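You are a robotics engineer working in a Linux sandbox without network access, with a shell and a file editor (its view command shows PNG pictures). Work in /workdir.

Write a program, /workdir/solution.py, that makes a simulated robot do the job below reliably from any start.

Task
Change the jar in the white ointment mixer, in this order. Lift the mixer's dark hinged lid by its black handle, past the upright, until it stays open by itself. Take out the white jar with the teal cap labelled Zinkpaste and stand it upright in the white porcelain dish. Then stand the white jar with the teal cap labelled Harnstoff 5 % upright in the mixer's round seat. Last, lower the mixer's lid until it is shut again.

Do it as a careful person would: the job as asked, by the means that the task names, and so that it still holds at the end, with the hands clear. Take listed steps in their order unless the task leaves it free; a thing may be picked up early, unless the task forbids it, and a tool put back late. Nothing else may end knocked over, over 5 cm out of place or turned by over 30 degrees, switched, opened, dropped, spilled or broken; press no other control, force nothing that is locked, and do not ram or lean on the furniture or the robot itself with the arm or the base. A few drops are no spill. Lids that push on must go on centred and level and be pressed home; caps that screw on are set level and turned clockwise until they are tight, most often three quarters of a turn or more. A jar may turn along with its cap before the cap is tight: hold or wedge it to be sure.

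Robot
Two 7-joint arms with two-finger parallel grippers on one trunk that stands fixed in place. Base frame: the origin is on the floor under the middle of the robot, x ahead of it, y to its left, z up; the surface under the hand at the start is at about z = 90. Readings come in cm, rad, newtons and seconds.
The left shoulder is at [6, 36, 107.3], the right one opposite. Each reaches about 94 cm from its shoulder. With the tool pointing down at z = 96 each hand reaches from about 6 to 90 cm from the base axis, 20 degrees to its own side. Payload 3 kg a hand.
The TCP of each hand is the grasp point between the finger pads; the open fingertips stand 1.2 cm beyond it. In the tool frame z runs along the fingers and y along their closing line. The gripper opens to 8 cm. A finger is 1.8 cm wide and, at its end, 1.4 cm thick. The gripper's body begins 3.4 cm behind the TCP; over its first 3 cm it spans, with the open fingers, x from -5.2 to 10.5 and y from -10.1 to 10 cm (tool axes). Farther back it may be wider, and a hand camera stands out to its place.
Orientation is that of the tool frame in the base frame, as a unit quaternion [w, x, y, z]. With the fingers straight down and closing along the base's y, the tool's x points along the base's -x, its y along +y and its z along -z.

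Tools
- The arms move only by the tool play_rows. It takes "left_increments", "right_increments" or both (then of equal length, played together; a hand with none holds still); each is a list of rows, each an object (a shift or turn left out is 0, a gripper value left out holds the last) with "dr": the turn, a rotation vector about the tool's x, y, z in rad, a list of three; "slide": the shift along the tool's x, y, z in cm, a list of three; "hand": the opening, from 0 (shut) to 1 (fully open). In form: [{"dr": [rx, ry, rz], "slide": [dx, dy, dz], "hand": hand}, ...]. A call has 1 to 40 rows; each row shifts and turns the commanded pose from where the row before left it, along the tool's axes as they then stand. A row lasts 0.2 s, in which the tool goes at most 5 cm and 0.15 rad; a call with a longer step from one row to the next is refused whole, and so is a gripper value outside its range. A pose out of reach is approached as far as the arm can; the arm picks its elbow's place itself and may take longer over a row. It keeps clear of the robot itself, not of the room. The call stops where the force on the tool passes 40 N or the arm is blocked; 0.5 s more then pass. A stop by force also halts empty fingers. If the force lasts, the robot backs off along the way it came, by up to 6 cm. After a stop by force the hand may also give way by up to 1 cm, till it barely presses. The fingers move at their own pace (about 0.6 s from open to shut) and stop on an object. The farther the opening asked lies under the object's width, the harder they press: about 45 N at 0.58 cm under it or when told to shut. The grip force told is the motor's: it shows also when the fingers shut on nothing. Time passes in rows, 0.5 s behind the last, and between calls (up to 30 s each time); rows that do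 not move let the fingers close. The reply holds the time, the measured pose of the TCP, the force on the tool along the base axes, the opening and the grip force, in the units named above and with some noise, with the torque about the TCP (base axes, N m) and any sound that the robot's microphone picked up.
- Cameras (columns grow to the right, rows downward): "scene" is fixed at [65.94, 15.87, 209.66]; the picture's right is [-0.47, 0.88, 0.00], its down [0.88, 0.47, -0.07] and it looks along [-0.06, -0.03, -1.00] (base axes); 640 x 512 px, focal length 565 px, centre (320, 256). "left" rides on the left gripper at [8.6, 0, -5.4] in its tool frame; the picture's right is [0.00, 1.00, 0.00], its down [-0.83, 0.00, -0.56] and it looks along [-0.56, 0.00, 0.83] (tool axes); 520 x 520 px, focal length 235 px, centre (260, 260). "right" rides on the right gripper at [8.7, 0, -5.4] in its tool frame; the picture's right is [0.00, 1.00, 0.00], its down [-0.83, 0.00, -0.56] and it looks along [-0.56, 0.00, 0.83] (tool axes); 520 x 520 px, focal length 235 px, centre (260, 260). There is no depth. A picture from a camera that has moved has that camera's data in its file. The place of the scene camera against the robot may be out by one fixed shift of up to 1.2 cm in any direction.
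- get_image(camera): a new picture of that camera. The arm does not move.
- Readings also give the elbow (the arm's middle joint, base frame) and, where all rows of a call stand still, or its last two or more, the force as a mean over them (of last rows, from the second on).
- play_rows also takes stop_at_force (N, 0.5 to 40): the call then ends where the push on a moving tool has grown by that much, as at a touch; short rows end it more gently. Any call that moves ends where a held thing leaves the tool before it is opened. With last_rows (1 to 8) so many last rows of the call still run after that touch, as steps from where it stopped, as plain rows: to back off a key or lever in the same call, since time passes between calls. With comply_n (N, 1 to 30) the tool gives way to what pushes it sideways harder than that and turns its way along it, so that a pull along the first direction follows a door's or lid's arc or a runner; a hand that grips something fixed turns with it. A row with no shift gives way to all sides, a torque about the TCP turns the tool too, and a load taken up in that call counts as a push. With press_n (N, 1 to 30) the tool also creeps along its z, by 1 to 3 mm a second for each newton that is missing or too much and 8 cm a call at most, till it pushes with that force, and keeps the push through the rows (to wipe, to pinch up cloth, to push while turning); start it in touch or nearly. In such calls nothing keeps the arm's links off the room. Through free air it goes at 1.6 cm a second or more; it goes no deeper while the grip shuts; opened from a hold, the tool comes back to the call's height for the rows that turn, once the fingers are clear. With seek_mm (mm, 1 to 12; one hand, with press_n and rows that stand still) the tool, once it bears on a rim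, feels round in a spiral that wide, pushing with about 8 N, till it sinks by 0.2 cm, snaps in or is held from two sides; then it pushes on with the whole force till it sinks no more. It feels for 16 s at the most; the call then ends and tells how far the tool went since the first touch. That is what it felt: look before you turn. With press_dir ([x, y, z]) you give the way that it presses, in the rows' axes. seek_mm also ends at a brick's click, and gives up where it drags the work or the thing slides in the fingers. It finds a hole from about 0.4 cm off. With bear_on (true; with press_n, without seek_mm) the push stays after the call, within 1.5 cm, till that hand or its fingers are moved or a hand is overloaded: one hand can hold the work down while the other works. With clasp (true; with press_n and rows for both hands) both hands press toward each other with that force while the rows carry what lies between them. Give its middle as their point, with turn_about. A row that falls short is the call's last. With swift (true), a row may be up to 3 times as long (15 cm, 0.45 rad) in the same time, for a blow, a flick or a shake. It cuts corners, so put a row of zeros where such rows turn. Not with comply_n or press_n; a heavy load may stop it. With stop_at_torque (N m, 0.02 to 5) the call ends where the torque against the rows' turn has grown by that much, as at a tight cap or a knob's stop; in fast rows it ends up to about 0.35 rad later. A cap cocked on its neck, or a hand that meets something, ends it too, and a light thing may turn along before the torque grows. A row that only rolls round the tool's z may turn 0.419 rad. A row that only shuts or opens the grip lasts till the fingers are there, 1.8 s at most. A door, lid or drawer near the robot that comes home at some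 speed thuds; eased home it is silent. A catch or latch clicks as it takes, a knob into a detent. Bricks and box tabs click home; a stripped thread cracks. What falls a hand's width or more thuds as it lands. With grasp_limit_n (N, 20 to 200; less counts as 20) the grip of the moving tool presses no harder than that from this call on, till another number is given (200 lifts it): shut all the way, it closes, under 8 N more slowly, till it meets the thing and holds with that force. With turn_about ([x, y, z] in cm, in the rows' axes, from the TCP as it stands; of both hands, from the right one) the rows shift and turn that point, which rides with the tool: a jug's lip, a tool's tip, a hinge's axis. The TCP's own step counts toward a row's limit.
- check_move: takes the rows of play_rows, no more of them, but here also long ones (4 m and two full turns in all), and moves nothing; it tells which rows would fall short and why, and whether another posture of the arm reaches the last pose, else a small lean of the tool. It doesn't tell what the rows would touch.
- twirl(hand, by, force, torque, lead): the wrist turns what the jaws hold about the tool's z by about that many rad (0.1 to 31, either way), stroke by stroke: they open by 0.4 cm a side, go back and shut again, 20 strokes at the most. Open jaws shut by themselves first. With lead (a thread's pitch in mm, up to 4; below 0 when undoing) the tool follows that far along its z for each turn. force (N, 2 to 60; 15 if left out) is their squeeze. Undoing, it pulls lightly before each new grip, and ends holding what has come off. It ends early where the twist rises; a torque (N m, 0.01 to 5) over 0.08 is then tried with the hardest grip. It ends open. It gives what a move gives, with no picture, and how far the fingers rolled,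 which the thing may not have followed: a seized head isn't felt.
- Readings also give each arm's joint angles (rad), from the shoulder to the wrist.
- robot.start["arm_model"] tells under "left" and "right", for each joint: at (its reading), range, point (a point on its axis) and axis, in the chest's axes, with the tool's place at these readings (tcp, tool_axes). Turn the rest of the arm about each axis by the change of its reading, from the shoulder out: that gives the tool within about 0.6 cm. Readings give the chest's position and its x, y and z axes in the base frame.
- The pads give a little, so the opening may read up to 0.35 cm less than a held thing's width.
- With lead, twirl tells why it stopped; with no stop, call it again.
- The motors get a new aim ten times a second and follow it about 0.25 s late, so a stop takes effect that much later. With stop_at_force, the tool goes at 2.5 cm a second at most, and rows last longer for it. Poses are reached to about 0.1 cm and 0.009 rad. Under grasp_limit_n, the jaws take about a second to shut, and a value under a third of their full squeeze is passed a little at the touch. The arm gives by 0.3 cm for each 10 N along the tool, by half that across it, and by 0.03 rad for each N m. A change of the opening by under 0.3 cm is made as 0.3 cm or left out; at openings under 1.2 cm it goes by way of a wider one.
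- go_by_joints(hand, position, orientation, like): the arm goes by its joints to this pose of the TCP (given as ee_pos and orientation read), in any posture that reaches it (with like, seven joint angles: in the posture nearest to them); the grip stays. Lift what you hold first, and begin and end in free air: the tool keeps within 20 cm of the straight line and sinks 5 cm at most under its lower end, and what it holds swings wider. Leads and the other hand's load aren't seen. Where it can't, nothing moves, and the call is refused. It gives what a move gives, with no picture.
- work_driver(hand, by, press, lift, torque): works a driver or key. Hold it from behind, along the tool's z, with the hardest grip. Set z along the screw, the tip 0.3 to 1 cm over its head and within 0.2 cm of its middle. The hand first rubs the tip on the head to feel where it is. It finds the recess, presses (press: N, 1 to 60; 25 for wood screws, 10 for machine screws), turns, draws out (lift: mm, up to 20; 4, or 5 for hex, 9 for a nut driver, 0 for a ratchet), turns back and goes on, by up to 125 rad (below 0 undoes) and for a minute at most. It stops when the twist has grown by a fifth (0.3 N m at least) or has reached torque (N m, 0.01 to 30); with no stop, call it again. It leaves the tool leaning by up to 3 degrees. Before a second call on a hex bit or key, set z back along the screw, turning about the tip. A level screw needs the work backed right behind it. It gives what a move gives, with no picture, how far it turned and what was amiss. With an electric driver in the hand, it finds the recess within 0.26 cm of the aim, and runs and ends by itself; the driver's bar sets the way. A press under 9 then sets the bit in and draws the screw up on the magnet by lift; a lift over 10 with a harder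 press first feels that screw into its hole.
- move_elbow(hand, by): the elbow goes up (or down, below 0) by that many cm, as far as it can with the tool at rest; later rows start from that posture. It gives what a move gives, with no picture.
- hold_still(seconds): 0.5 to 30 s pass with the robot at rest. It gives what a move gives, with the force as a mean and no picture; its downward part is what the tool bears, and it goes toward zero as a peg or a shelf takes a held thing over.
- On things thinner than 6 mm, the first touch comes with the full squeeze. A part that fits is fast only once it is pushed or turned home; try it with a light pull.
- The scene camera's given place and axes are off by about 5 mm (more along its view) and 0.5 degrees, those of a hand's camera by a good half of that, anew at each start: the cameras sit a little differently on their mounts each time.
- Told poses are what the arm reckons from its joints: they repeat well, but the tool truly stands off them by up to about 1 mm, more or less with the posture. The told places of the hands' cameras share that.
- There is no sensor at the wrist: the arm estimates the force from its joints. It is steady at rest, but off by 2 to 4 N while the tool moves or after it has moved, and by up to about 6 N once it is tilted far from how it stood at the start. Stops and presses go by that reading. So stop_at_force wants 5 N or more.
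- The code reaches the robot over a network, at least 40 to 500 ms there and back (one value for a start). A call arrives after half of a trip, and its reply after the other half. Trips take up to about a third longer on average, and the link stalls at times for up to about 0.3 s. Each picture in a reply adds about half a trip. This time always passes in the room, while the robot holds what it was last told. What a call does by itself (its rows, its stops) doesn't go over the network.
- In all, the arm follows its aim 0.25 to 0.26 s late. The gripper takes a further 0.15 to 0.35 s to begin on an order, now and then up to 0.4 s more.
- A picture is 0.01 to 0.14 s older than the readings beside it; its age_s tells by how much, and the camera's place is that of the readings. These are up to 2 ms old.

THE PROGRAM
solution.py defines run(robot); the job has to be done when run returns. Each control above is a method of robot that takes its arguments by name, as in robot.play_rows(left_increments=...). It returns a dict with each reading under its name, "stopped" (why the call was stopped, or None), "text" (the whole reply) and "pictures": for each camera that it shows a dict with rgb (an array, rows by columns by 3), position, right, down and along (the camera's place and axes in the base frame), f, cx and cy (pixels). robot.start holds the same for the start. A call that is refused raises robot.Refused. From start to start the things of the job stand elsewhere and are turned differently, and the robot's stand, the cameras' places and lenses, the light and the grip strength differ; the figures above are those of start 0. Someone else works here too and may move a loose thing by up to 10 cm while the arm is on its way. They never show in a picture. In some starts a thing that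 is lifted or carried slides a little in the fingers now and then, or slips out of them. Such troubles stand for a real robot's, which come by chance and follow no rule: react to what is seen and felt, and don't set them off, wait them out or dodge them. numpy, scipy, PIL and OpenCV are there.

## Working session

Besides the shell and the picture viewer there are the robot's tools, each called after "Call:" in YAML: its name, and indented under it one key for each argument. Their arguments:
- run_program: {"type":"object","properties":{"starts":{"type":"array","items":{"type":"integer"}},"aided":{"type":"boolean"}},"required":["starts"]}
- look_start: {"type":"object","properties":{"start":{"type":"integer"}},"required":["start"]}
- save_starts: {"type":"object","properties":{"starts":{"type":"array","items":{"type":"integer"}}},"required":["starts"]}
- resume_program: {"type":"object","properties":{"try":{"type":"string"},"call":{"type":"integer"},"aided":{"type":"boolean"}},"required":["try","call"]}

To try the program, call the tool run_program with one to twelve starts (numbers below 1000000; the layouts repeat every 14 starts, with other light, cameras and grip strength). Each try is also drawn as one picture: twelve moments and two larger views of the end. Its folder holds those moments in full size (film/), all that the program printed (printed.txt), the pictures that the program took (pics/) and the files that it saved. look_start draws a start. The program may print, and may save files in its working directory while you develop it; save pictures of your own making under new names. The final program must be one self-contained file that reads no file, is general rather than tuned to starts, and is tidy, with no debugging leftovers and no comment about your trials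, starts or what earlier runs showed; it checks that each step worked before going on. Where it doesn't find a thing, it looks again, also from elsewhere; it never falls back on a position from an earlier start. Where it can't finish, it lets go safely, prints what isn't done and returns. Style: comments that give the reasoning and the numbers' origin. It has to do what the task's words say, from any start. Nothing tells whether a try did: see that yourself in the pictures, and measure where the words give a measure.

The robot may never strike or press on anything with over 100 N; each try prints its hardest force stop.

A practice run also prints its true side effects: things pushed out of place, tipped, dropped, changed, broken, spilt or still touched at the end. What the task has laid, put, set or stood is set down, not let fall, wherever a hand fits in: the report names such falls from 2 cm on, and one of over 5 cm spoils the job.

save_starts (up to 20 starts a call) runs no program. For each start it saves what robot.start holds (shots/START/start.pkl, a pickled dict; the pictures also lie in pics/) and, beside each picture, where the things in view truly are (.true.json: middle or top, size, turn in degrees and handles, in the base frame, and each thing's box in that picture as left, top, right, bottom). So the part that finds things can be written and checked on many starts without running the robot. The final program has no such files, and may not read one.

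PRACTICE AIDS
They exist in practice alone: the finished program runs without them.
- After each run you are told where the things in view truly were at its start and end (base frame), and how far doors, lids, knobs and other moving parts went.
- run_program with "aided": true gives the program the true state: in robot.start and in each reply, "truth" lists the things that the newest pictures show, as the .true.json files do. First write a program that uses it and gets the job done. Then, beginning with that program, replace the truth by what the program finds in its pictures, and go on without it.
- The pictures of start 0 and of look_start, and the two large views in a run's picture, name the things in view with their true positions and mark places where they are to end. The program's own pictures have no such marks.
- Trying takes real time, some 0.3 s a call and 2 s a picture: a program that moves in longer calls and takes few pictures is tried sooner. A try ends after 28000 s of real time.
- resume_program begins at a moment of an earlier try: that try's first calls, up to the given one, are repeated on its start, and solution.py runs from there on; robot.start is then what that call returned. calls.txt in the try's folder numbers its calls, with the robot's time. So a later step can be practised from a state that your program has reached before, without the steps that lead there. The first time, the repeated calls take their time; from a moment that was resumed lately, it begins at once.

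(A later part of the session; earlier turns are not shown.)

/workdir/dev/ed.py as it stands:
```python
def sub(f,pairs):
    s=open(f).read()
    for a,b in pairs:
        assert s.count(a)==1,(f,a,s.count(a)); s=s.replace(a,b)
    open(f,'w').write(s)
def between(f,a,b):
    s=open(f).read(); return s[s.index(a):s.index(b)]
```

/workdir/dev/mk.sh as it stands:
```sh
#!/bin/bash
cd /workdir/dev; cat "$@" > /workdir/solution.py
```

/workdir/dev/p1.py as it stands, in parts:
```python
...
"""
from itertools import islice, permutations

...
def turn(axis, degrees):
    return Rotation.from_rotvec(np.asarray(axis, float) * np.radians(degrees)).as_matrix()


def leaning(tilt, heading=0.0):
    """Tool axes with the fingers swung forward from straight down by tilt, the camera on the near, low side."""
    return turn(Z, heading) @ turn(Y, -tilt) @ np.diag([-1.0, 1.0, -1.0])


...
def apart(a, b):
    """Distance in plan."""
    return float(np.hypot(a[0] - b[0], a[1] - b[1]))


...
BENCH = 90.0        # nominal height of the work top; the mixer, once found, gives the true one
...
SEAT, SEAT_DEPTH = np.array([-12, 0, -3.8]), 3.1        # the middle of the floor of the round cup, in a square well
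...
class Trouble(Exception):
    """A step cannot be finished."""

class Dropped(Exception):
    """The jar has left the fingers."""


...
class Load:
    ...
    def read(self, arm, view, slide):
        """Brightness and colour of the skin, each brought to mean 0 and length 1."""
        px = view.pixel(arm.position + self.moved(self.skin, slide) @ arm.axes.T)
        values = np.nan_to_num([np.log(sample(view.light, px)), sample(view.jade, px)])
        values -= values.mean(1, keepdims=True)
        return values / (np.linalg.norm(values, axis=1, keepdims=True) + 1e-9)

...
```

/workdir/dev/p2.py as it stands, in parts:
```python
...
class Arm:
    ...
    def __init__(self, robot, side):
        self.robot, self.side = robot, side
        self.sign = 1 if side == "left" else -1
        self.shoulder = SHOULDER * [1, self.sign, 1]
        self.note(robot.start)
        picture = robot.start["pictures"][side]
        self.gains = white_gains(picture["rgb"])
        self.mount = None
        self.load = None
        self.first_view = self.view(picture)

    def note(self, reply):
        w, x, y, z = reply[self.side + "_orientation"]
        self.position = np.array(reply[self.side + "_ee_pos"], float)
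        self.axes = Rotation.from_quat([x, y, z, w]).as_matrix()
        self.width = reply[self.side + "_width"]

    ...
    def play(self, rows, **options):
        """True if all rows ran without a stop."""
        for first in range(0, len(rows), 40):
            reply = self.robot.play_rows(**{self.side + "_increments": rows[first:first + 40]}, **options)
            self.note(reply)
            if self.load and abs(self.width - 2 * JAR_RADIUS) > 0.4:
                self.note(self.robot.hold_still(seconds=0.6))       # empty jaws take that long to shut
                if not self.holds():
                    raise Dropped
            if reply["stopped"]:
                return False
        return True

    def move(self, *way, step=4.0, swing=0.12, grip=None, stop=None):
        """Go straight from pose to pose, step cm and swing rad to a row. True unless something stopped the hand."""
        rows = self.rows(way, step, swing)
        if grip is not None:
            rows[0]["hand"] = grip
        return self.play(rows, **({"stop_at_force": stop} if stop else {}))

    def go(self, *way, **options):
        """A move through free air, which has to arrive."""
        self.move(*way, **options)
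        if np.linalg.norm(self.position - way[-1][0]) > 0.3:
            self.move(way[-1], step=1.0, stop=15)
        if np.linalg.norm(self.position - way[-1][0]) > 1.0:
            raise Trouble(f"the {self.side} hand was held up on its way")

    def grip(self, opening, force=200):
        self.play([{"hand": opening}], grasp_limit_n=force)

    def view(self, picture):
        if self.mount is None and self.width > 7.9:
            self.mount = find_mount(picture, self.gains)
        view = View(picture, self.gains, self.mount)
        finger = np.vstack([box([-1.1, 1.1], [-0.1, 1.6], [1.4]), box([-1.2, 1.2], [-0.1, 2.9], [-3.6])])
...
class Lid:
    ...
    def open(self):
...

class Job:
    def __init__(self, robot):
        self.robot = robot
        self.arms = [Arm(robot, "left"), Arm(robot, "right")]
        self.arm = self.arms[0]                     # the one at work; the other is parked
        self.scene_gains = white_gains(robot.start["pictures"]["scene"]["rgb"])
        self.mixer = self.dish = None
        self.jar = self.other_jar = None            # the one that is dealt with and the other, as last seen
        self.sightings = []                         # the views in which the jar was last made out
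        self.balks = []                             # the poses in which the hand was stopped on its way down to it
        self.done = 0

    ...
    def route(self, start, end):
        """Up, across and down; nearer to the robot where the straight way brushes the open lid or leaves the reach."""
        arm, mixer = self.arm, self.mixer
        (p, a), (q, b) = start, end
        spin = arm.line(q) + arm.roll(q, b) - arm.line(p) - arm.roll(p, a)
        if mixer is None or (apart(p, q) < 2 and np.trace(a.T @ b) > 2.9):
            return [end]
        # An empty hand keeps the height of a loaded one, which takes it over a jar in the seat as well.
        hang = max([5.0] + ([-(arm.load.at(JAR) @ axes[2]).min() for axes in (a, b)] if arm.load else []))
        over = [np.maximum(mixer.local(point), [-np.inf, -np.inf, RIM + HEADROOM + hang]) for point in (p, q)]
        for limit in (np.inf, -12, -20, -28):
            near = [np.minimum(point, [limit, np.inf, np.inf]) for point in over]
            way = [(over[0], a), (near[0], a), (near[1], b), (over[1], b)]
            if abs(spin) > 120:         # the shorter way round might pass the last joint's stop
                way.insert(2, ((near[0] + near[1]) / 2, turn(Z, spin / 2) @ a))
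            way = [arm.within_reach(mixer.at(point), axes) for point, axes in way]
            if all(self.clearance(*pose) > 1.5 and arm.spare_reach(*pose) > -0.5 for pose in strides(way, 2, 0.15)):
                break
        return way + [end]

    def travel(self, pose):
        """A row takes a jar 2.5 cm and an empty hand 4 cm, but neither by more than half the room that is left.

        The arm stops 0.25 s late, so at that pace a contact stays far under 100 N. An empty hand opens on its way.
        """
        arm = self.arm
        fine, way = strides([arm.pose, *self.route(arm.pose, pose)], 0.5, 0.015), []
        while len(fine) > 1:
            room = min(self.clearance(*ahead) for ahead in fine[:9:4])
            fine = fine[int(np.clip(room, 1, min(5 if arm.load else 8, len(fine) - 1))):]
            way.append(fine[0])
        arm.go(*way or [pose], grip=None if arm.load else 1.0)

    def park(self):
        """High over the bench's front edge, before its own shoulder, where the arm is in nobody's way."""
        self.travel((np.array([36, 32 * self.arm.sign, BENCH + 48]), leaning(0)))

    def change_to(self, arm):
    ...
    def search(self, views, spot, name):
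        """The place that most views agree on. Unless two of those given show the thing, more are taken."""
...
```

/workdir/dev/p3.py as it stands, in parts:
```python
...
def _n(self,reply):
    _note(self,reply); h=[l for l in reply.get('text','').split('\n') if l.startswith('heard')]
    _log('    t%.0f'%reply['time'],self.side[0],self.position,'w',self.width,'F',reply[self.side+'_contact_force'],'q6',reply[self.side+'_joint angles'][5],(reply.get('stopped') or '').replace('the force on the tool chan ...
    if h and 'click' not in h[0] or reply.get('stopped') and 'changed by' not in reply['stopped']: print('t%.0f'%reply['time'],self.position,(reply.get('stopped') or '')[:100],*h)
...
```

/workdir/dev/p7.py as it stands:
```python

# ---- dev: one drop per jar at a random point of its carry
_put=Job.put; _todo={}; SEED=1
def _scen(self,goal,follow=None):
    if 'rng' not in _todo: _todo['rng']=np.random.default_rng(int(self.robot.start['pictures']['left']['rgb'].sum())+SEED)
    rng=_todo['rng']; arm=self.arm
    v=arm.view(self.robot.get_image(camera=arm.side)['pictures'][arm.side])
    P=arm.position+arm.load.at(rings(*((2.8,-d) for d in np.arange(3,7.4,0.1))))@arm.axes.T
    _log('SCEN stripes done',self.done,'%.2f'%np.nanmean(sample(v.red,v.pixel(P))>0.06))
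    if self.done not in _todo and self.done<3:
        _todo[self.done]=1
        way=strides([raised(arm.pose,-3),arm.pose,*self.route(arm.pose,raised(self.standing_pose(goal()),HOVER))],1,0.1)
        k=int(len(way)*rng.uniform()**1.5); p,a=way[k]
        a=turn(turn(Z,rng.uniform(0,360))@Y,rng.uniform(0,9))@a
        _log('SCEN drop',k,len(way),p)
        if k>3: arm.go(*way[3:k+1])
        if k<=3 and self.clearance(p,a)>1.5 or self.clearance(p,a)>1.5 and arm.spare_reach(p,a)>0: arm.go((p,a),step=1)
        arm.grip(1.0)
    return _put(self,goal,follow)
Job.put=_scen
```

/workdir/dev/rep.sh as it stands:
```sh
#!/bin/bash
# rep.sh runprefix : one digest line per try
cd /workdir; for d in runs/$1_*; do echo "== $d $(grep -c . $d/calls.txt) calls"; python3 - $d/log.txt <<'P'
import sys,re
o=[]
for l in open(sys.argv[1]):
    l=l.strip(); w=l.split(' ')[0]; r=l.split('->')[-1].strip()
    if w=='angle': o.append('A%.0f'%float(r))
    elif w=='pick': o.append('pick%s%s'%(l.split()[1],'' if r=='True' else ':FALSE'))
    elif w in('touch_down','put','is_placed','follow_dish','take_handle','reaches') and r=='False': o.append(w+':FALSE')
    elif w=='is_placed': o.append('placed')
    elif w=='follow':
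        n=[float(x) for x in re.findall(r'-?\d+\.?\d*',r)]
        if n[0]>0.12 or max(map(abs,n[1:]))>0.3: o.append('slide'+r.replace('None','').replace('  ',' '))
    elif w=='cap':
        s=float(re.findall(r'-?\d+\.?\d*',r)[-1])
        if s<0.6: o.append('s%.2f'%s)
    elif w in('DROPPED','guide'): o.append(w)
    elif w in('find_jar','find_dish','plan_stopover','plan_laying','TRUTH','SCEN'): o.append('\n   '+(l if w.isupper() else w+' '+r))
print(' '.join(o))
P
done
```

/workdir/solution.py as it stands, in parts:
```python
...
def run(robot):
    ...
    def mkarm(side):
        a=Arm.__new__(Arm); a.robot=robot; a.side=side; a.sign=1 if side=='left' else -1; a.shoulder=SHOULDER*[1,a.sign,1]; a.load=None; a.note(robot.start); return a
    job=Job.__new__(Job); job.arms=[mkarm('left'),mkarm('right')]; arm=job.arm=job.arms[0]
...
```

Call:
resume_program:
  try: "044_start0"
  call: 193

```text
start 0: the program ran to its end; ended at 321 s after 3 calls; force stops 0; side effects: none; picture: runs/045_start0/film.png
truly, at the start (base frame, cm): ointment mixer lid middle [72.3, 30.0, 109.6], turned to -0.0 degrees (shut 0.0, open 100.0); catch dish top [82.6, -4.1, 90.7], turned 18.0 degrees; mixing jar middle [48.0, 11.0, 93.6], turned -90.0 degrees; lid middle [48.0, 11.0, 96.8], turned -90.0 degrees
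truly, at the end (base frame, cm): ointment mixer lid middle [89.5, 30.0, 115.8], turned to 100.0 degrees (shut 0.0, open 100.0); mixing jar middle [82.5, -4.1, 94.3], turned 170.0 degrees; catch dish top [82.6, -4.1, 90.7], turned 18.0 degrees; mixing jar middle [71.5, 30.1, 105.4], turned -176.0 degrees; mixer cup seat top [71.5, 30.0, 101.7], turned -90.0 degrees; lid middle [82.5, -4.1, 97.5], turned 170.0 degrees; ointment mixer power switch middle [57.9, 18.5, 100.3], turned to -12.0 degrees (shut -12.0, open 12.0); lid middle [71.5, 30.1, 108.6], turned -176.0 degrees; porcelain dish middle [82.6, -4.1, 92.1], turned 18.0 degrees; mixer cup middle [71.5, 30.0, 101.4], turned to 0.2 degrees (shut 0.0, open 360.0); ointment mixer stop key middle [58.0, 23.5, 100.1], slid to -0.0 (shut 0.0, open 0.2); ointment mixer middle [70.0, 30.0, 97.5], turned -90.0 degrees; ointment mixer plug middle [102.8, 14.0, 104.0], turned -90.0 degrees; ointment mixer start key middle [58.0, 28.0, 100.1], slid to -0.0 (shut 0.0, open 0.2); hotplate stirrer heat dial middle [59.5, -18.3, 98.0], turned to 0.0 degrees (shut 0.0, open 240.0); ointment mixer cord middle [95.6, 16.5, 92.6]
truly, parts that move: ointment mixer lid turns from 0 (shut) to 100 (open) degrees: -0 at the start, -0 to 100 on the way, 100 at the end; ointment mixer stop key slides from 0 (shut) to 2 (open) mm: -0 at the start, -0 to -0 on the way, -0 at the end; ointment mixer start key slides from 0 (shut) to 2 (open) mm: -0 at the start, -0 to -0 on the way, -0 at the end; ointment mixer power switch turns from -12 (shut) to 12 (open) degrees: -12 at the start, -12 to -12 on the way, -12 at the end; ointment mixer time dial turns from 0 (shut) to 180 (open) degrees: 0 at the start, 0 to 0 on the way, 0 at the end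; making bench first unit first drawer slides from 0 (shut) to 430 (open) mm: 0 at the start, 0 to 0 on the way, 0 at the end; hotplate stirrer heat dial turns from 0 (shut) to 240 (open) degrees: 0 at the start, 0 to 0 on the way, 0 at the end; hotplate stirrer speed dial turns from 0 (shut) to 240 (open) degrees: 0 at the start, 0 to 0 on the way, 0 at the end
[2.152, -0.586, -1.754, 1.604, -0.632, 1.272, 0.281] [23.1, 47.19, 132.79]
[ 77.18  -1.32 104.7 ] [array([ 71.51,  29.98, 115.76]), array([ 71.51,  29.98, 115.76]), array([ 74.53,   0.07, 114.  ]), array([ 74.53,   0.07, 114.  ]), array([ 77.18,  -1.32, 104.7 ])]
['time: 319.4', 'left_ee_pos: [74.06, 5.58, 114.45]', 'left_contact_force: [-1.0, 0.3, 0.7]', 'left_joint angles: [2.855, -1.056, -1.613, 1.105, -1.196, 1.616, 0.665]', 'left_elbow: [34.92, 35.9, 122.5]', 'left hand out of reach, approached as far as the arm can: row 11 (row 11: joint 1 at its end (1 is at the shoulder); short by 0.5 cm and 0.0 rad)', "left joints allow a turn about the tool's z of: [4.189, -1.396]"]
['time: 320.3', 'left_ee_pos: [74.08, 5.38, 114.28]', 'left_contact_force: [-0.9, 0.6, 0.8]', 'left_joint angles: [2.861, -1.058, -1.618, 1.101, -1.196, 1.614, 0.667]', 'left_elbow: [34.9, 35.8, 122.49]', 'left hand out of reach, approached as far as the arm can: row 1 (row 1: joint 1 at its end (1 is at the shoulder); short by 0.7 cm and 0.0 rad)', "left joints allow a turn about the tool's z of: [4.189, -1.396]"]
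trouble
left hand would fall short: row 1 (row 1: joint 1 at its end (1 is at the shoulder); short by 11.9 cm and 0.0 rad; another posture of the arm reaches the last pose)
```

```bash
cd /workdir; tail -n 17 solution.py > dev/r1.txt; cd dev; python - <<'E'
from ed import *
sub('p1.py',[('''class Dropped(Exception):''','''class Cramped(Trouble):
    """The arm cannot go on from the posture that it is in."""


class Dropped(Exception):''')])
sub('p2.py',[
('''        self.note(robot.start)
''','''        self.note(robot.start)
        self.home = robot.start[side + "_joint angles"]
        self.cramped = False
'''),
('''            if reply["stopped"]:
                return False
''','''            self.cramped = "out of reach" in reply["text"]          # such a row ends the call, but is not a stop
            if reply["stopped"] or self.cramped:
                return False
'''),
('''        if np.linalg.norm(self.position - way[-1][0]) > 0.3:
            self.move(way[-1], step=1.0, stop=15)
        if np.linalg.norm(self.position - way[-1][0]) > 1.0:
            raise Trouble(f"the {self.side} hand was held up on its way")
''','''        if np.linalg.norm(self.position - way[-1][0]) > 0.3:
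            self.move(way[-1], step=1.0, stop=15)
        if np.linalg.norm(self.position - way[-1][0]) > 1.0:
            raise (Cramped if self.cramped else Trouble)(f"the {self.side} hand was held up on its way")

    def unwind(self):
        """Take a posture like the first one, with the hand where it is. That needs 20 cm of free air all round."""
        x, y, z, w = Rotation.from_matrix(self.axes).as_quat().tolist()
        with suppress(self.robot.Refused):
            self.note(self.robot.go_by_joints(hand=self.side, position=self.position.tolist(),
                                              orientation=[w, x, y, z], like=self.home))
'''),
('''    def travel(self, pose):
        """A row takes''','''    def travel(self, pose):
        try:
            self.take_route(pose)
        except Cramped:         # over many turns of the hand the elbow may wander until a joint is at its end
            self.park()
            self.arm.unwind()
            self.take_route(pose)

    def take_route(self, pose):
        """A row takes'''),
('''        self.travel((np.array([36, 32 * self.arm.sign, BENCH + 48]), leaning(0)))
''','''        arm = self.arm
        self.take_route((np.array([36, 32 * arm.sign, BENCH + 48]), arm.axes if arm.load else leaning(0)))
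'''),
('''            way = [(over[0], a), (near[0], a), (near[1], b), (over[1], b)]
            if abs(spin) > 120:         # the shorter way round might pass the last joint's stop
                way.insert(2, ((near[0] + near[1]) / 2, turn(Z, spin / 2) @ a))
''','''            way = [(over[0], a), (near[0], a), (near[1], b), (over[1], b)]
            middle = by_the_side(*near) if arm.load and limit == np.inf else None
            if middle is not None or abs(spin) > 120:       # the shorter way round might pass the last joint's stop
                way.insert(2, (np.mean(near, 0) if middle is None else middle, turn(Z, spin / 2) @ a))
'''),
('''class Job:
''','''def by_the_side(start, end):
    """A point, in mixer axes, by which a way between the well and the bench keeps off the keys. None if it does so.

    A jar that fell on the key panel could switch the mixer on, and would bounce toward the bench's edge.
    """
    inner, outer = sorted((start, end), key=lambda point: apart(point, SEAT))
    if apart(inner, SEAT) < 12 and outer[0] < -22 and abs(outer[1]) > 14:
        return np.array([-20, 17 * np.sign(outer[1]), (start[2] + end[2]) / 2])
    return None


class Job:
'''),
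])
sub('p1.py',[('from itertools import','from contextlib import suppress\nfrom itertools import')])
sub('p3.py',[("'q6',reply[self.side+'_joint angles'][5]","'q',np.array(reply[self.side+'_joint angles']),'OOR'*('out of reach' in reply.get('text',''))")])
E
awk 'length>120' p1.py p2.py; sed -i "s/a.load=None; a.note/a.load=None; a.home=[0.084,-0.45,0.084,1.593,0.04,1.997,0.175]; a.note/" r1.txt; head -3 r1.txt; cat p1.py p2.py r1.txt > ../solution.py
```

```text
def run(robot):
    np.set_printoptions(precision=2,suppress=True)
```

Call:
resume_program:
  try: "044_start0"
  call: 193

```text
start 0: the program ran to its end; ended at 332 s after 6 calls; force stops 0; side effects: none; picture: runs/046_start0/film.png
truly, at the start (base frame, cm): ointment mixer lid middle [72.3, 30.0, 109.6], turned to -0.0 degrees (shut 0.0, open 100.0); catch dish top [82.6, -4.1, 90.7], turned 18.0 degrees; mixing jar middle [48.0, 11.0, 93.6], turned -90.0 degrees; lid middle [48.0, 11.0, 96.8], turned -90.0 degrees
truly, at the end (base frame, cm): ointment mixer lid middle [89.5, 30.0, 115.8], turned to 100.0 degrees (shut 0.0, open 100.0); mixing jar middle [82.5, -4.1, 94.3], turned 170.0 degrees; catch dish top [82.6, -4.1, 90.7], turned 18.0 degrees; mixing jar middle [71.5, 30.1, 105.4], turned -176.0 degrees; mixer cup seat top [71.5, 30.0, 101.7], turned -90.0 degrees; lid middle [82.5, -4.1, 97.5], turned 170.0 degrees; porcelain dish middle [82.6, -4.1, 92.1], turned 18.0 degrees; hotplate stirrer middle [70.0, -23.0, 94.2], turned -90.0 degrees; hotplate stirrer heat dial middle [59.5, -18.3, 98.0], turned to 0.0 degrees (shut 0.0, open 240.0); ointment mixer power switch middle [57.9, 18.5, 100.3], turned to -12.0 degrees (shut -12.0, open 12.0); ointment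 mixer cord middle [95.6, 16.5, 92.6]; ointment mixer stop key middle [58.0, 23.5, 100.1], slid to -0.0 (shut 0.0, open 0.2); mixer cup middle [71.5, 30.0, 101.4], turned to 0.2 degrees (shut 0.0, open 360.0); lid middle [71.5, 30.1, 108.6], turned -176.0 degrees; hotplate stirrer speed dial middle [59.5, -27.7, 98.0], turned to 0.0 degrees (shut 0.0, open 240.0); ointment mixer middle [70.0, 30.0, 97.5], turned -90.0 degrees
truly, parts that move: ointment mixer lid turns from 0 (shut) to 100 (open) degrees: -0 at the start, -0 to 100 on the way, 100 at the end; mixer cup turns from 0 (shut) to 360 (open) degrees: 0.2 at the start, 0.2 to 0.2 on the way, 0.2 at the end; ointment mixer start key slides from 0 (shut) to 2 (open) mm: -0 at the start, -0 to -0 on the way, -0 at the end; ointment mixer stop key slides from 0 (shut) to 2 (open) mm: -0 at the start, -0 to -0 on the way, -0 at the end; ointment mixer power switch turns from -12 (shut) to 12 (open) degrees: -12 at the start, -12 to -12 on the way, -12 at the end; ointment mixer time dial turns from 0 (shut) to 180 (open) degrees: 0 at the start, 0 to 0 on the way, 0 at the end; hotplate stirrer heat dial turns from 0 (shut) to 240 (open) degrees: 0 at the start, 0 to 0 on the way, 0 at the end; hotplate stirrer speed dial turns from 0 (shut) to 240 (open) degrees: 0 at the start, 0 to 0 on the way, 0 at the end
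[2.152, -0.586, -1.754, 1.604, -0.632, 1.272, 0.281] [23.1, 47.19, 132.79]
[ 77.18  -1.32 104.7 ] [array([ 71.51,  29.98, 115.76]), array([ 71.51,  29.98, 115.76]), array([ 74.53,   0.07, 114.  ]), array([ 74.53,   0.07, 114.  ]), array([ 77.18,  -1.32, 104.7 ])]
['time: 319.5', 'left_ee_pos: [74.02, 5.5, 114.38]', 'left_contact_force: [-0.9, 0.5, 0.5]', 'left_joint angles: [2.855, -1.052, -1.62, 1.107, -1.189, 1.614, 0.668]', 'left_elbow: [34.82, 35.9, 122.6]', 'left hand out of reach, approached as far as the arm can: row 11 (row 11: joint 1 at its end (1 is at the shoulder); short by 0.5 cm and 0.0 rad)', "left joints allow a turn about the tool's z of: [4.189, -1.396]"]
['time: 320.4', 'left_ee_pos: [74.08, 5.37, 114.23]', 'left_contact_force: [-1.1, 0.6, 1.0]', 'left_joint angles: [2.859, -1.054, -1.623, 1.105, -1.19, 1.609, 0.667]', 'left_elbow: [34.88, 35.8, 122.5]', 'left hand out of reach, approached as far as the arm can: row 1 (row 1: joint 1 at its end (1 is at the shoulder); short by 0.7 cm and 0.0 rad)', "left joints allow a turn about the tool's z of: [4.189, -1.396]"]
['time: 323.9', 'left_ee_pos: [35.89, 31.97, 137.92]', 'left_contact_force: [-1.0, -0.8, 0.8]', 'left_joint angles: [1.751, -1.063, -0.536, 1.772, -0.621, 2.258, 1.037]', 'left_elbow: [14.4, 59.01, 128.92]', "left joints allow a turn about the tool's z of: [5.585, -3.84]"]
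['time: 327.5', 'left_ee_pos: [35.92, 32.01, 137.91]', 'left_contact_force: [-0.7, 0.7, 0.8]', 'left_joint angles: [0.075, -0.634, 0.028, 1.855, 0.024, 1.913, 0.103]', 'left_elbow: [-5.99, 36.7, 137.7]']
['time: 331.6', 'left_ee_pos: [77.08, -1.33, 104.56]', 'left_contact_force: [-0.5, 0.3, 0.2]', 'left_joint angles: [0.365, 0.85, 0.25, 0.911, -0.264, 1.241, 0.401]', 'left_elbow: [32.41, 23.69, 122.2]', "left joints allow a turn about the tool's z of: [4.189, -1.745]"]
every row is in reach
```

```bash
cd /workdir/dev; cp p1.py p1_v6.py; cp p2.py p2_v6.py; sed -i -e '/stripes/d' -e '/^    v=arm.view/d' -e '/^    P=arm.position/d' p7.py; ./mk.sh p1.py p2.py p3.py p7.py
```

```text
(no output)
```

Call:
run_program:
  starts: [1,7,11,3,10]

```text
start 1: the program ran to its end; ended at 72 s after 42 calls; force stops 0; side effects: cream jar tipped; picture: runs/047_start1/film.png
truly, at the start (base frame, cm): ointment mixer lid middle [72.3, 25.0, 109.6], turned to -0.0 degrees (shut 0.0, open 100.0); catch dish top [72.8, -1.3, 90.7], turned 12.0 degrees; mixing jar middle [48.0, 6.0, 93.6], turned -90.0 degrees
truly, at the end (base frame, cm): ointment mixer lid middle [89.5, 25.0, 115.8], turned to 100.0 degrees (shut 0.0, open 100.0); mixing jar middle [77.6, 20.1, 104.6], turned 5.0 degrees; catch dish top [72.8, -1.3, 90.7], turned 12.0 degrees; mixing jar middle [48.0, 6.0, 93.6], turned -90.0 degrees; mixer cup seat top [71.5, 25.0, 101.7], turned -88.0 degrees; lid middle [77.6, 23.0, 105.9], turned 5.0 degrees; mixer cup middle [71.5, 25.0, 101.4], turned to 2.1 degrees (shut 0.0, open 360.0); ointment mixer power switch middle [57.9, 13.5, 100.3], turned to -12.0 degrees (shut -12.0, open 12.0); ointment mixer middle [70.0, 25.0, 97.5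], turned -90.0 degrees; ointment mixer stop key middle [58.0, 18.5, 100.1], slid to -0.0 (shut 0.0, open 0.2); ointment mixer start key middle [58.0, 23.0, 100.1], slid to -0.0 (shut 0.0, open 0.2); ointment mixer plug middle [102.8, 9.0, 104.0], turned -90.0 degrees; ointment mixer time dial middle [54.0, 19.0, 96.0], turned to 0.0 degrees (shut 0.0, open 180.0); porcelain dish middle [72.8, -1.3, 92.1], turned 12.0 degrees; ointment mixer cord middle [95.6, 11.5, 92.6]; lid middle [48.0, 6.0, 96.8], turned -90.0 degrees
truly, parts that move: ointment mixer lid turns from 0 (shut) to 100 (open) degrees: -0 at the start, -0 to 100 on the way, 100 at the end; ointment mixer stop key slides from 0 (shut) to 2 (open) mm: -0 at the start, -0 to -0 on the way, -0 at the end; ointment mixer start key slides from 0 (shut) to 2 (open) mm: -0 at the start, -0 to -0 on the way, -0 at the end; ointment mixer power switch turns from -12 (shut) to 12 (open) degrees: -12 at the start, -12 to -12 on the way, -12 at the end; ointment mixer time dial turns from 0 (shut) to 180 (open) degrees: 0 at the start, 0 to 0 on the way, 0 at the end; making bench first unit first drawer slides from 0 (shut) to 430 (open) mm: 0 at the start, 0 to 0 on the way, 0 at the end; mixer cup turns from 0 (shut) to 360 (open) degrees: 0 at the start, 0 to 2.1 on the way, 2.1 at the end
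The jar slipped from the fingers.
Stopped: the jar cannot be fetched from where it is. Not done: stand the Zinkpaste jar in the dish; stand the Harnstoff jar in the seat; shut the lid.

start 7: the program ran to its end; ended at 262 s after 153 calls; force stops 0; side effects: none; picture: runs/047_start7/film.png
truly, at the start (base frame, cm): ointment mixer lid middle [72.3, 25.0, 109.6], turned to -0.0 degrees (shut 0.0, open 100.0); catch dish top [61.2, -0.5, 90.7], turned -66.0 degrees; mixing jar middle [48.0, 6.0, 93.6], turned -90.0 degrees
truly, at the end (base frame, cm): ointment mixer lid middle [72.3, 25.0, 109.6], turned to -0.0 degrees (shut 0.0, open 100.0); mixing jar middle [61.2, -0.3, 94.3], turned -67.0 degrees; catch dish top [61.2, -0.5, 90.7], turned -66.0 degrees; ointment mixer start key middle [58.0, 23.0, 100.1], slid to -0.0 (shut 0.0, open 0.2)
truly, parts that move: ointment mixer lid turns from 0 (shut) to 100 (open) degrees: -0 at the start, -0 to 100 on the way, -0 at the end; ointment mixer stop key slides from 0 (shut) to 2 (open) mm: -0 at the start, -0 to -0 on the way, -0 at the end; ointment mixer start key slides from 0 (shut) to 2 (open) mm: -0 at the start, -0 to -0 on the way, -0 at the end; ointment mixer power switch turns from -12 (shut) to 12 (open) degrees: -12 at the start, -12 to -12 on the way, -12 at the end; ointment mixer time dial turns from 0 (shut) to 180 (open) degrees: 0 at the start, 0 to 0 on the way, 0 at the end; making bench first unit first drawer slides from 0 (shut) to 430 (open) mm: 0 at the start, 0 to 0 on the way, 0 at the end; mixer cup turns from 0 (shut) to 360 (open) degrees: -0 at the start, -0 to 0.1 on the way, 0.1 at the end; hotplate stirrer heat dial turns from 0 (shut) to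 240 (open) degrees: 0 at the start, 0 to 0 on the way, 0 at the end
The jar slipped from the fingers.
t116 [ 64.22   9.72 115.11]  heard: thud
The jar slipped from the fingers.
The jar is changed and the lid is shut.

start 11: the program ran to its end; ended at 277 s after 175 calls; force stops 0; side effects: cream jar was dropped, not set down; mixing jar was let fall 11 cm into its place; picture: runs/047_start11/film.png
truly, at the start (base frame, cm): ointment mixer lid middle [72.3, 30.0, 109.6], turned to -0.0 degrees (shut 0.0, open 100.0); catch dish top [73.2, 5.1, 90.7], turned -42.0 degrees; mixing jar middle [48.0, 11.0, 93.6], turned -90.0 degrees
truly, at the end (base frame, cm): ointment mixer lid middle [72.3, 30.0, 109.6], turned to -0.0 degrees (shut 0.0, open 100.0); mixing jar middle [73.0, 5.1, 94.3], turned -18.0 degrees; catch dish top [73.2, 5.1, 90.7], turned -42.0 degrees; ointment mixer start key middle [58.0, 28.0, 100.1], slid to -0.0 (shut 0.0, open 0.2); ointment mixer stop key middle [58.0, 23.5, 100.1], slid to -0.0 (shut 0.0, open 0.2)
truly, parts that move: ointment mixer lid turns from 0 (shut) to 100 (open) degrees: -0 at the start, -0 to 100 on the way, -0 at the end; ointment mixer stop key slides from 0 (shut) to 2 (open) mm: -0 at the start, -0 to -0 on the way, -0 at the end; ointment mixer start key slides from 0 (shut) to 2 (open) mm: -0 at the start, -0 to -0 on the way, -0 at the end; ointment mixer power switch turns from -12 (shut) to 12 (open) degrees: -12 at the start, -12 to -12 on the way, -12 at the end; ointment mixer time dial turns from 0 (shut) to 180 (open) degrees: 0 at the start, 0 to 0 on the way, 0 at the end; making bench first unit first drawer slides from 0 (shut) to 430 (open) mm: 0 at the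 start, 0 to 0 on the way, 0 at the end; mixer cup turns from 0 (shut) to 360 (open) degrees: 0 at the start, -0.1 to 0 on the way, -0.1 at the end; hotplate stirrer heat dial turns from 0 (shut) to 240 (open) degrees: 0 at the start, 0 to 0 on the way, 0 at the end
t61 [ 72.98   5.19 110.45]  heard: thud
The jar slipped from the fingers.
t112 [ 47.94  11.1  107.37] stopped in row 6 (left hand): the held thing left the tool; the commanded pose is now the measured o
The jar slipped from the fingers.
t143 [ 57.85   4.99 100.3 ] stopped in row 3 (left hand): the held thing left the tool; the commanded pose is now the measured o
The jar slipped from the fingers.
The jar is changed and the lid is shut.

start 3: the program ran to its end; ended at 402 s after 206 calls; force stops 0; side effects: none; picture: runs/047_start3/film.png
truly, at the start (base frame, cm): ointment mixer lid middle [72.3, 25.0, 109.6], turned to -0.0 degrees (shut 0.0, open 100.0); catch dish top [68.2, -3.4, 90.7], turned 50.0 degrees; mixing jar middle [48.0, 6.0, 93.6], turned -90.0 degrees
truly, at the end (base frame, cm): ointment mixer lid middle [72.3, 25.0, 109.6], turned to -0.0 degrees (shut 0.0, open 100.0); mixing jar middle [68.2, -3.3, 94.3], turned -67.0 degrees; catch dish top [68.2, -3.4, 90.7], turned 50.0 degrees; ointment mixer start key middle [58.0, 23.0, 100.1], slid to -0.0 (shut 0.0, open 0.2)
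truly, parts that move: ointment mixer lid turns from 0 (shut) to 100 (open) degrees: -0 at the start, -0 to 100 on the way, -0 at the end; ointment mixer stop key slides from 0 (shut) to 2 (open) mm: -0 at the start, -0 to -0 on the way, -0 at the end; ointment mixer start key slides from 0 (shut) to 2 (open) mm: -0 at the start, -0 to -0 on the way, -0 at the end; ointment mixer power switch turns from -12 (shut) to 12 (open) degrees: -12 at the start, -12 to -12 on the way, -12 at the end; ointment mixer time dial turns from 0 (shut) to 180 (open) degrees: 0 at the start, 0 to 0 on the way, 0 at the end; making bench first unit first drawer slides from 0 (shut) to 430 (open) mm: 0 at the start, 0 to 0 on the way, 0 at the end; mixer cup turns from 0 (shut) to 360 (open) degrees: -0 at the start, -0 to 5.3 on the way, 0.8 at the end; hotplate stirrer heat dial turns from 0 (shut) to 240 (open) degrees: 0 at the start, 0 to 0 on the way, 0 at the end
The jar slipped from the fingers.
t229 [ 55.61   7.06 114.75]  heard: thud
The jar slipped from the fingers.
The jar is changed and the lid is shut.

start 10: the program ran to its end; ended at 315 s after 160 calls; force stops 0; side effects: none; picture: runs/047_start10/film.png
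truly, at the start (base frame, cm): ointment mixer lid middle [77.3, 30.0, 109.6], turned to -0.0 degrees (shut 0.0, open 100.0); catch dish top [65.5, -5.6, 90.7], turned -91.0 degrees; mixing jar middle [53.0, 11.0, 93.6], turned -90.0 degrees; lid middle [53.0, 11.0, 96.8], turned -90.0 degrees
truly, at the end (base frame, cm): ointment mixer lid middle [94.5, 30.0, 115.8], turned to 100.0 degrees (shut 0.0, open 100.0); mixing jar middle [65.5, -5.6, 94.3], turned 58.0 degrees; catch dish top [65.5, -5.6, 90.7], turned -91.0 degrees; mixing jar middle [5.3, 29.7, 3.0], turned -104.0 degrees; mixer cup seat top [76.5, 30.0, 101.7], turned -91.0 degrees; ointment mixer stop key middle [63.0, 23.5, 100.1], slid to -0.0 (shut 0.0, open 0.2); ointment mixer start key middle [63.0, 28.0, 100.1], slid to -0.0 (shut 0.0, open 0.2); ointment mixer power switch middle [62.9, 18.5, 100.3], turned to -12.0 degrees (shut -12.0, open 12.0); ointment mixer time dial middle [59.0, 24.0, 96.0], turned to 0.0 degrees (shut 0.0, open 180.0)
truly, parts that move: ointment mixer lid turns from 0 (shut) to 100 (open) degrees: -0 at the start, -0 to 100 on the way, 100 at the end; ointment mixer stop key slides from 0 (shut) to 2 (open) mm: -0 at the start, -0 to -0 on the way, -0 at the end; ointment mixer start key slides from 0 (shut) to 2 (open) mm: -0 at the start, -0 to -0 on the way, -0 at the end; ointment mixer power switch turns from -12 (shut) to 12 (open) degrees: -12 at the start, -12 to -12 on the way, -12 at the end; ointment mixer time dial turns from 0 (shut) to 180 (open) degrees: 0 at the start, 0 to 0 on the way, 0 at the end; making bench first unit first drawer slides from 0 (shut) to 430 (open) mm: 0 at the start, 0 to 0 on the way, 0 at the end; mixer cup turns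 from 0 (shut) to 360 (open) degrees: -0 at the start, -1.1 to 0.1 on the way, -1.1 at the end; hotplate stirrer heat dial turns from 0 (shut) to 240 (open) degrees: 0 at the start, 0 to 0 on the way, 0 at the end
The jar slipped from the fingers.
t278 [ 52.92  11.04 100.32]  heard: thud, thud, thud
The jar slipped from the fingers.
Stopped: the jar is nowhere to be seen. Not done: stand the Harnstoff jar in the seat; shut the lid.
```

```bash
cd /workdir; dev/rep.sh 047 | awk '/^==/{p=($2 ~ /start1$|start10|start11/)} p' | cut -c1-170; grep -c OOR runs/047_*/log.txt; sed -n '/SCEN drop/,/is_placed/p' runs/047_start11/log.txt | sed -n '14,36p' | cut -c1-75,112-200
```

```text
== runs/047_start1 42 calls
A-0 A100 s0.56 pick(10) 
   SCEN drop 12 42 [ 71.82  17.17 114.15] DROPPED 
   find_jar None [ 77.77  23.65 106.06 -66.44   1.38] 
   plan_stopover None
== runs/047_start10 160 calls
A0 A85 guide A100 pick(10) 
   SCEN drop 5 53 [ 76.04  29.23 114.22] DROPPED 
   find_jar None [ 78.46  33.45 109.17 -42.77  25.01] 
   plan_stopover (-40 [68.45 60.1  90.04]) s0.30 pick(-40):FALSE 
   find_jar None [ 78.43  33.46 109.25 -41.95  24.59] 
   plan_stopover (-40 [68.45 60.1  90.04]) s0.37 pick(-40) 
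   find_jar None [68.36 60.05 97.57  0.    0.  ] pick(10) placed pick(10) 
   SCEN drop 1 51 [ 52.92  11.08 100.31] DROPPED
== runs/047_start11 175 calls
A-0 A100 pick(10) 
   SCEN drop 33 40 [ 72.92   5.27 110.44] DROPPED 
   find_jar None [73.58  5.36 98.22  0.    0.  ] pick(10) placed pick(10) 
   SCEN drop 33 51 [ 64.24  14.9  115.15] DROPPED 
   find_jar None [59.43  4.19 92.97 75.43 49.1 ] 
   plan_stopover (-65 [53.52 56.14 90.  ]) pick(-65) DROPPED 
   find_jar None [59.9   3.01 92.96 79.27 42.61] 
   plan_stopover (65 [53.35 -3.86 90.  ]) pick(65) 
   find_jar None [53.17 -3.78 97.53  0.    0.  ] pick(10) placed placed A100 guide A71 A-0
runs/047_start1/log.txt:1
runs/047_start10/log.txt:0
runs/047_start11/log.txt:0
runs/047_start3/log.txt:0
runs/047_start7/log.txt:0
find_jar () -> None [73.58  5.36 98.22  0.    0.  ]
    t79 l [ 73.52   5.29 104.72] w 7.99 F [2.2, -0.9, 1.5] q [ 0.3   0.6   
cap [73.58  5.36 98.22  0.    0.  ] -> ([73.57  5.39 98.23  0.    0.  ] [1.
    t81 l [ 73.51   5.42 100.32] w 7.99 F [0.2, -0.1, 1.4] q [ 0.3   0.62  
cap [73.57  5.39 98.23  0.    0.  ] -> ([73.56  5.39 98.24  0.    0.  ] [1.
    t84 l [73.51  5.29 95.82] w 7.99 F [1.2, -1.3, 1.3] q [ 0.31  0.67  0.1
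cap [73.56  5.39 98.24  0.    0.  ] -> ([73.47  5.36 98.28  0.    0.  ] [0.
    t86 l [73.51  5.31 95.83] w 5.81 F [0.9, -1.4, 1.0] q [ 0.31  0.67  0.1
pick (10) -> True 
    t87 l [ 73.54   5.33 102.98] w 5.81 F [1.8, -1.4, -0.5] q [ 0.31  0.61 
follow  -> None -1.00 [0.   0.01 0.02]
    t89 l [ 72.9    5.18 104.8 ] w 5.81 F [2.6, 0.1, 0.8] q [ 0.35  0.59  0
follow  -> None -1.00 [-0.05  0.05  0.03]
follow_dish (.) -> True 
    t90 l [ 72.95   5.04 100.46] w 5.81 F [1.3, -0.2, 0.2] q [ 0.35  0.62  
follow  -> None -1.00 [ 0.01  0.02 -0.  ]
follow_dish (.) -> True 
    t95 l [73.    5.13 95.83] w 5.81 F [1.6, -0.1, 1.2] q [ 0.33  0.66  0.1in row 19 (left hand): TOUCH
touch_down ([73.06  5.03 95.82] R) -> True 
follow  -> None -1.00 [-0.01  0.02  0.  ]
follow_dish (.) -> True 
    t96 l [73.    5.13 95.83] w 7.99 F [1.7, -0.4, 1.2] q [ 0.33  0.66  0.1
    t98 l [ 73.05   5.14 104.79] w 7.99 F [2.0, -1.4, 0.7] q [ 0.33  0.58  
```

```bash
cd /workdir; grep -B3 -A3 OOR runs/047_start1/log.txt | cut -c1-150; cd dev; ./mk.sh p1.py p2.py; cat > lint.py <<'E'
import ast,re,collections
s=open('/workdir/solution.py').read(); t=ast.parse(s)
words=collections.Counter(re.findall(r'[A-Za-z_]\w*',s))
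names=set()
for n in ast.walk(t):
    if isinstance(n,(ast.FunctionDef,ast.ClassDef)): names.add(n.name)
    elif isinstance(n,ast.Name) and isinstance(n.ctx,ast.Store): names.add(n.id)
    elif isinstance(n,ast.Attribute) and isinstance(n.ctx,ast.Store): names.add(n.attr)
    elif isinstance(n,ast.alias): names.add(n.asname or n.name)
print('once:',[n for n in names if words[n]<2]); print('long:',[i+1 for i,l in enumerate(s.split('\n')) if len(l)>120], len(s.split('\n')))
print([l.strip() for l in s.split('\n') if re.search(r'DEV|truth|open\(|\btrial|\bruns\b|start \d',l)])
E
python lint.py; sed -n '/^def by_the_side/,/def change_to/p' p2.py
```

```text
find_jar () -> None [ 77.77  23.65 106.06 -66.44   1.38]
plan_stopover ([72.65 -1.24 90.7 ]) -> None 
    t69 l [ 75.87  14.89 119.13] w 7.99 F [-0.8, 0.7, -0.3] q [ 0.13  0.61  0.3   0.92 -0.19  1.55  0.18]  
    t72 l [ 75.27  14.96 124.06] w 7.99 F [-0.1, -1.0, -1.5] q [ 0.2   0.76  0.28  0.52 -0.21  1.79  0.16] OOR 
once: ['run']
long: [] 1293
['# Hooked, with the tips 1 cm past the bar; less as the room runs out.', 'def open(self):', 'lid.open()']
def by_the_side(start, end):
    """A point, in mixer axes, by which a way between the well and the bench keeps off the keys. None if it does so.

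    A jar that fell on the key panel could switch the mixer on, and would bounce toward the bench's edge.
    """
    inner, outer = sorted((start, end), key=lambda point: apart(point, SEAT))
    if apart(inner, SEAT) < 12 and outer[0] < -22 and abs(outer[1]) > 14:
        return np.array([-20, 17 * np.sign(outer[1]), (start[2] + end[2]) / 2])
    return None


class Job:
    def __init__(self, robot):
        self.robot = robot
        self.arms = [Arm(robot, "left"), Arm(robot, "right")]
        self.arm = self.arms[0]                     # the one at work; the other is parked
        self.scene_gains = white_gains(robot.start["pictures"]["scene"]["rgb"])
        self.mixer = self.dish = None
        self.jar = self.other_jar = None            # the one that is dealt with and the other, as last seen
        self.sightings = []                         # the views in which the jar was last made out
        self.balks = []                             # the poses in which the hand was stopped on its way down to it
        self.done = 0

    # ---- moving among the things

    def clearance(self, position, axes, fingers=1):
        """The hand's least distance from all but the jar that it is after, that of the fingers times fingers."""
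        if self.mixer is None:
            return np.inf
        points = position + np.vstack([HAND, OPEN_FINGERS]) @ axes.T
        gaps = self.mixer.distances(points)
        rims = [(self.mixer.at(SEAT + SEAT_DEPTH * Z), 3.35, 3.75)]         # middle, inner and outer radius
        rims += [(self.dish + DISH_DEPTH * Z, 5.65, DISH_RADIUS)] if self.dish is not None else []
        rims += [(self.other_jar.top, 0, JAR_RADIUS)] if self.other_jar else []
        for middle, inner, outer in rims:
            x, y, z = (points - middle).T
            radius = np.hypot(x, y)
            gaps = np.minimum(gaps, np.hypot(radius - np.clip(radius, inner, outer), np.maximum(z, 0)))
        return min(gaps[:len(HAND)].min(), fingers * gaps[len(HAND):].min())

    def route(self, start, end):
        """Up, across and down; nearer to the robot where the straight way brushes the open lid or leaves the reach."""
        arm, mixer = self.arm, self.mixer
        (p, a), (q, b) = start, end
        spin = arm.line(q) + arm.roll(q, b) - arm.line(p) - arm.roll(p, a)
        if mixer is None or (apart(p, q) < 2 and np.trace(a.T @ b) > 2.9):
            return [end]
        # An empty hand keeps the height of a loaded one, which takes it over a jar in the seat as well.
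        hang = max([5.0] + ([-(arm.load.at(JAR) @ axes[2]).min() for axes in (a, b)] if arm.load else []))
        over = [np.maximum(mixer.local(point), [-np.inf, -np.inf, RIM + HEADROOM + hang]) for point in (p, q)]
        for limit in (np.inf, -12, -20, -28):
            near = [np.minimum(point, [limit, np.inf, np.inf]) for point in over]
            way = [(over[0], a), (near[0], a), (near[1], b), (over[1], b)]
            middle = by_the_side(*near) if arm.load and limit == np.inf else None
            if middle is not None or abs(spin) > 120:       # the shorter way round might pass the last joint's stop
                way.insert(2, (np.mean(near, 0) if middle is None else middle, turn(Z, spin / 2) @ a))
            way = [arm.within_reach(mixer.at(point), axes) for point, axes in way]
            if all(self.clearance(*pose) > 1.5 and arm.spare_reach(*pose) > -0.5 for pose in strides(way, 2, 0.15)):
                break
        return way + [end]

    def travel(self, pose):
        try:
            self.take_route(pose)
        except Cramped:         # over many turns of the hand the elbow may wander until a joint is at its end
            self.park()
            self.arm.unwind()
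            self.take_route(pose)

    def take_route(self, pose):
        """A row takes a jar 2.5 cm and an empty hand 4 cm, but neither by more than half the room that is left.

        The arm stops 0.25 s late, so at that pace a contact stays far under 100 N. An empty hand opens on its way.
        """
        arm = self.arm
        fine, way = strides([arm.pose, *self.route(arm.pose, pose)], 0.5, 0.015), []
        while len(fine) > 1:
            room = min(self.clearance(*ahead) for ahead in fine[:9:4])
            fine = fine[int(np.clip(room, 1, min(5 if arm.load else 8, len(fine) - 1))):]
            way.append(fine[0])
        arm.go(*way or [pose], grip=None if arm.load else 1.0)

    def park(self):
        """High over the bench's front edge, before its own shoulder, where the arm is in nobody's way."""
        arm = self.arm
        self.take_route((np.array([36, 32 * arm.sign, BENCH + 48]), arm.axes if arm.load else leaning(0)))

    def change_to(self, arm):
```

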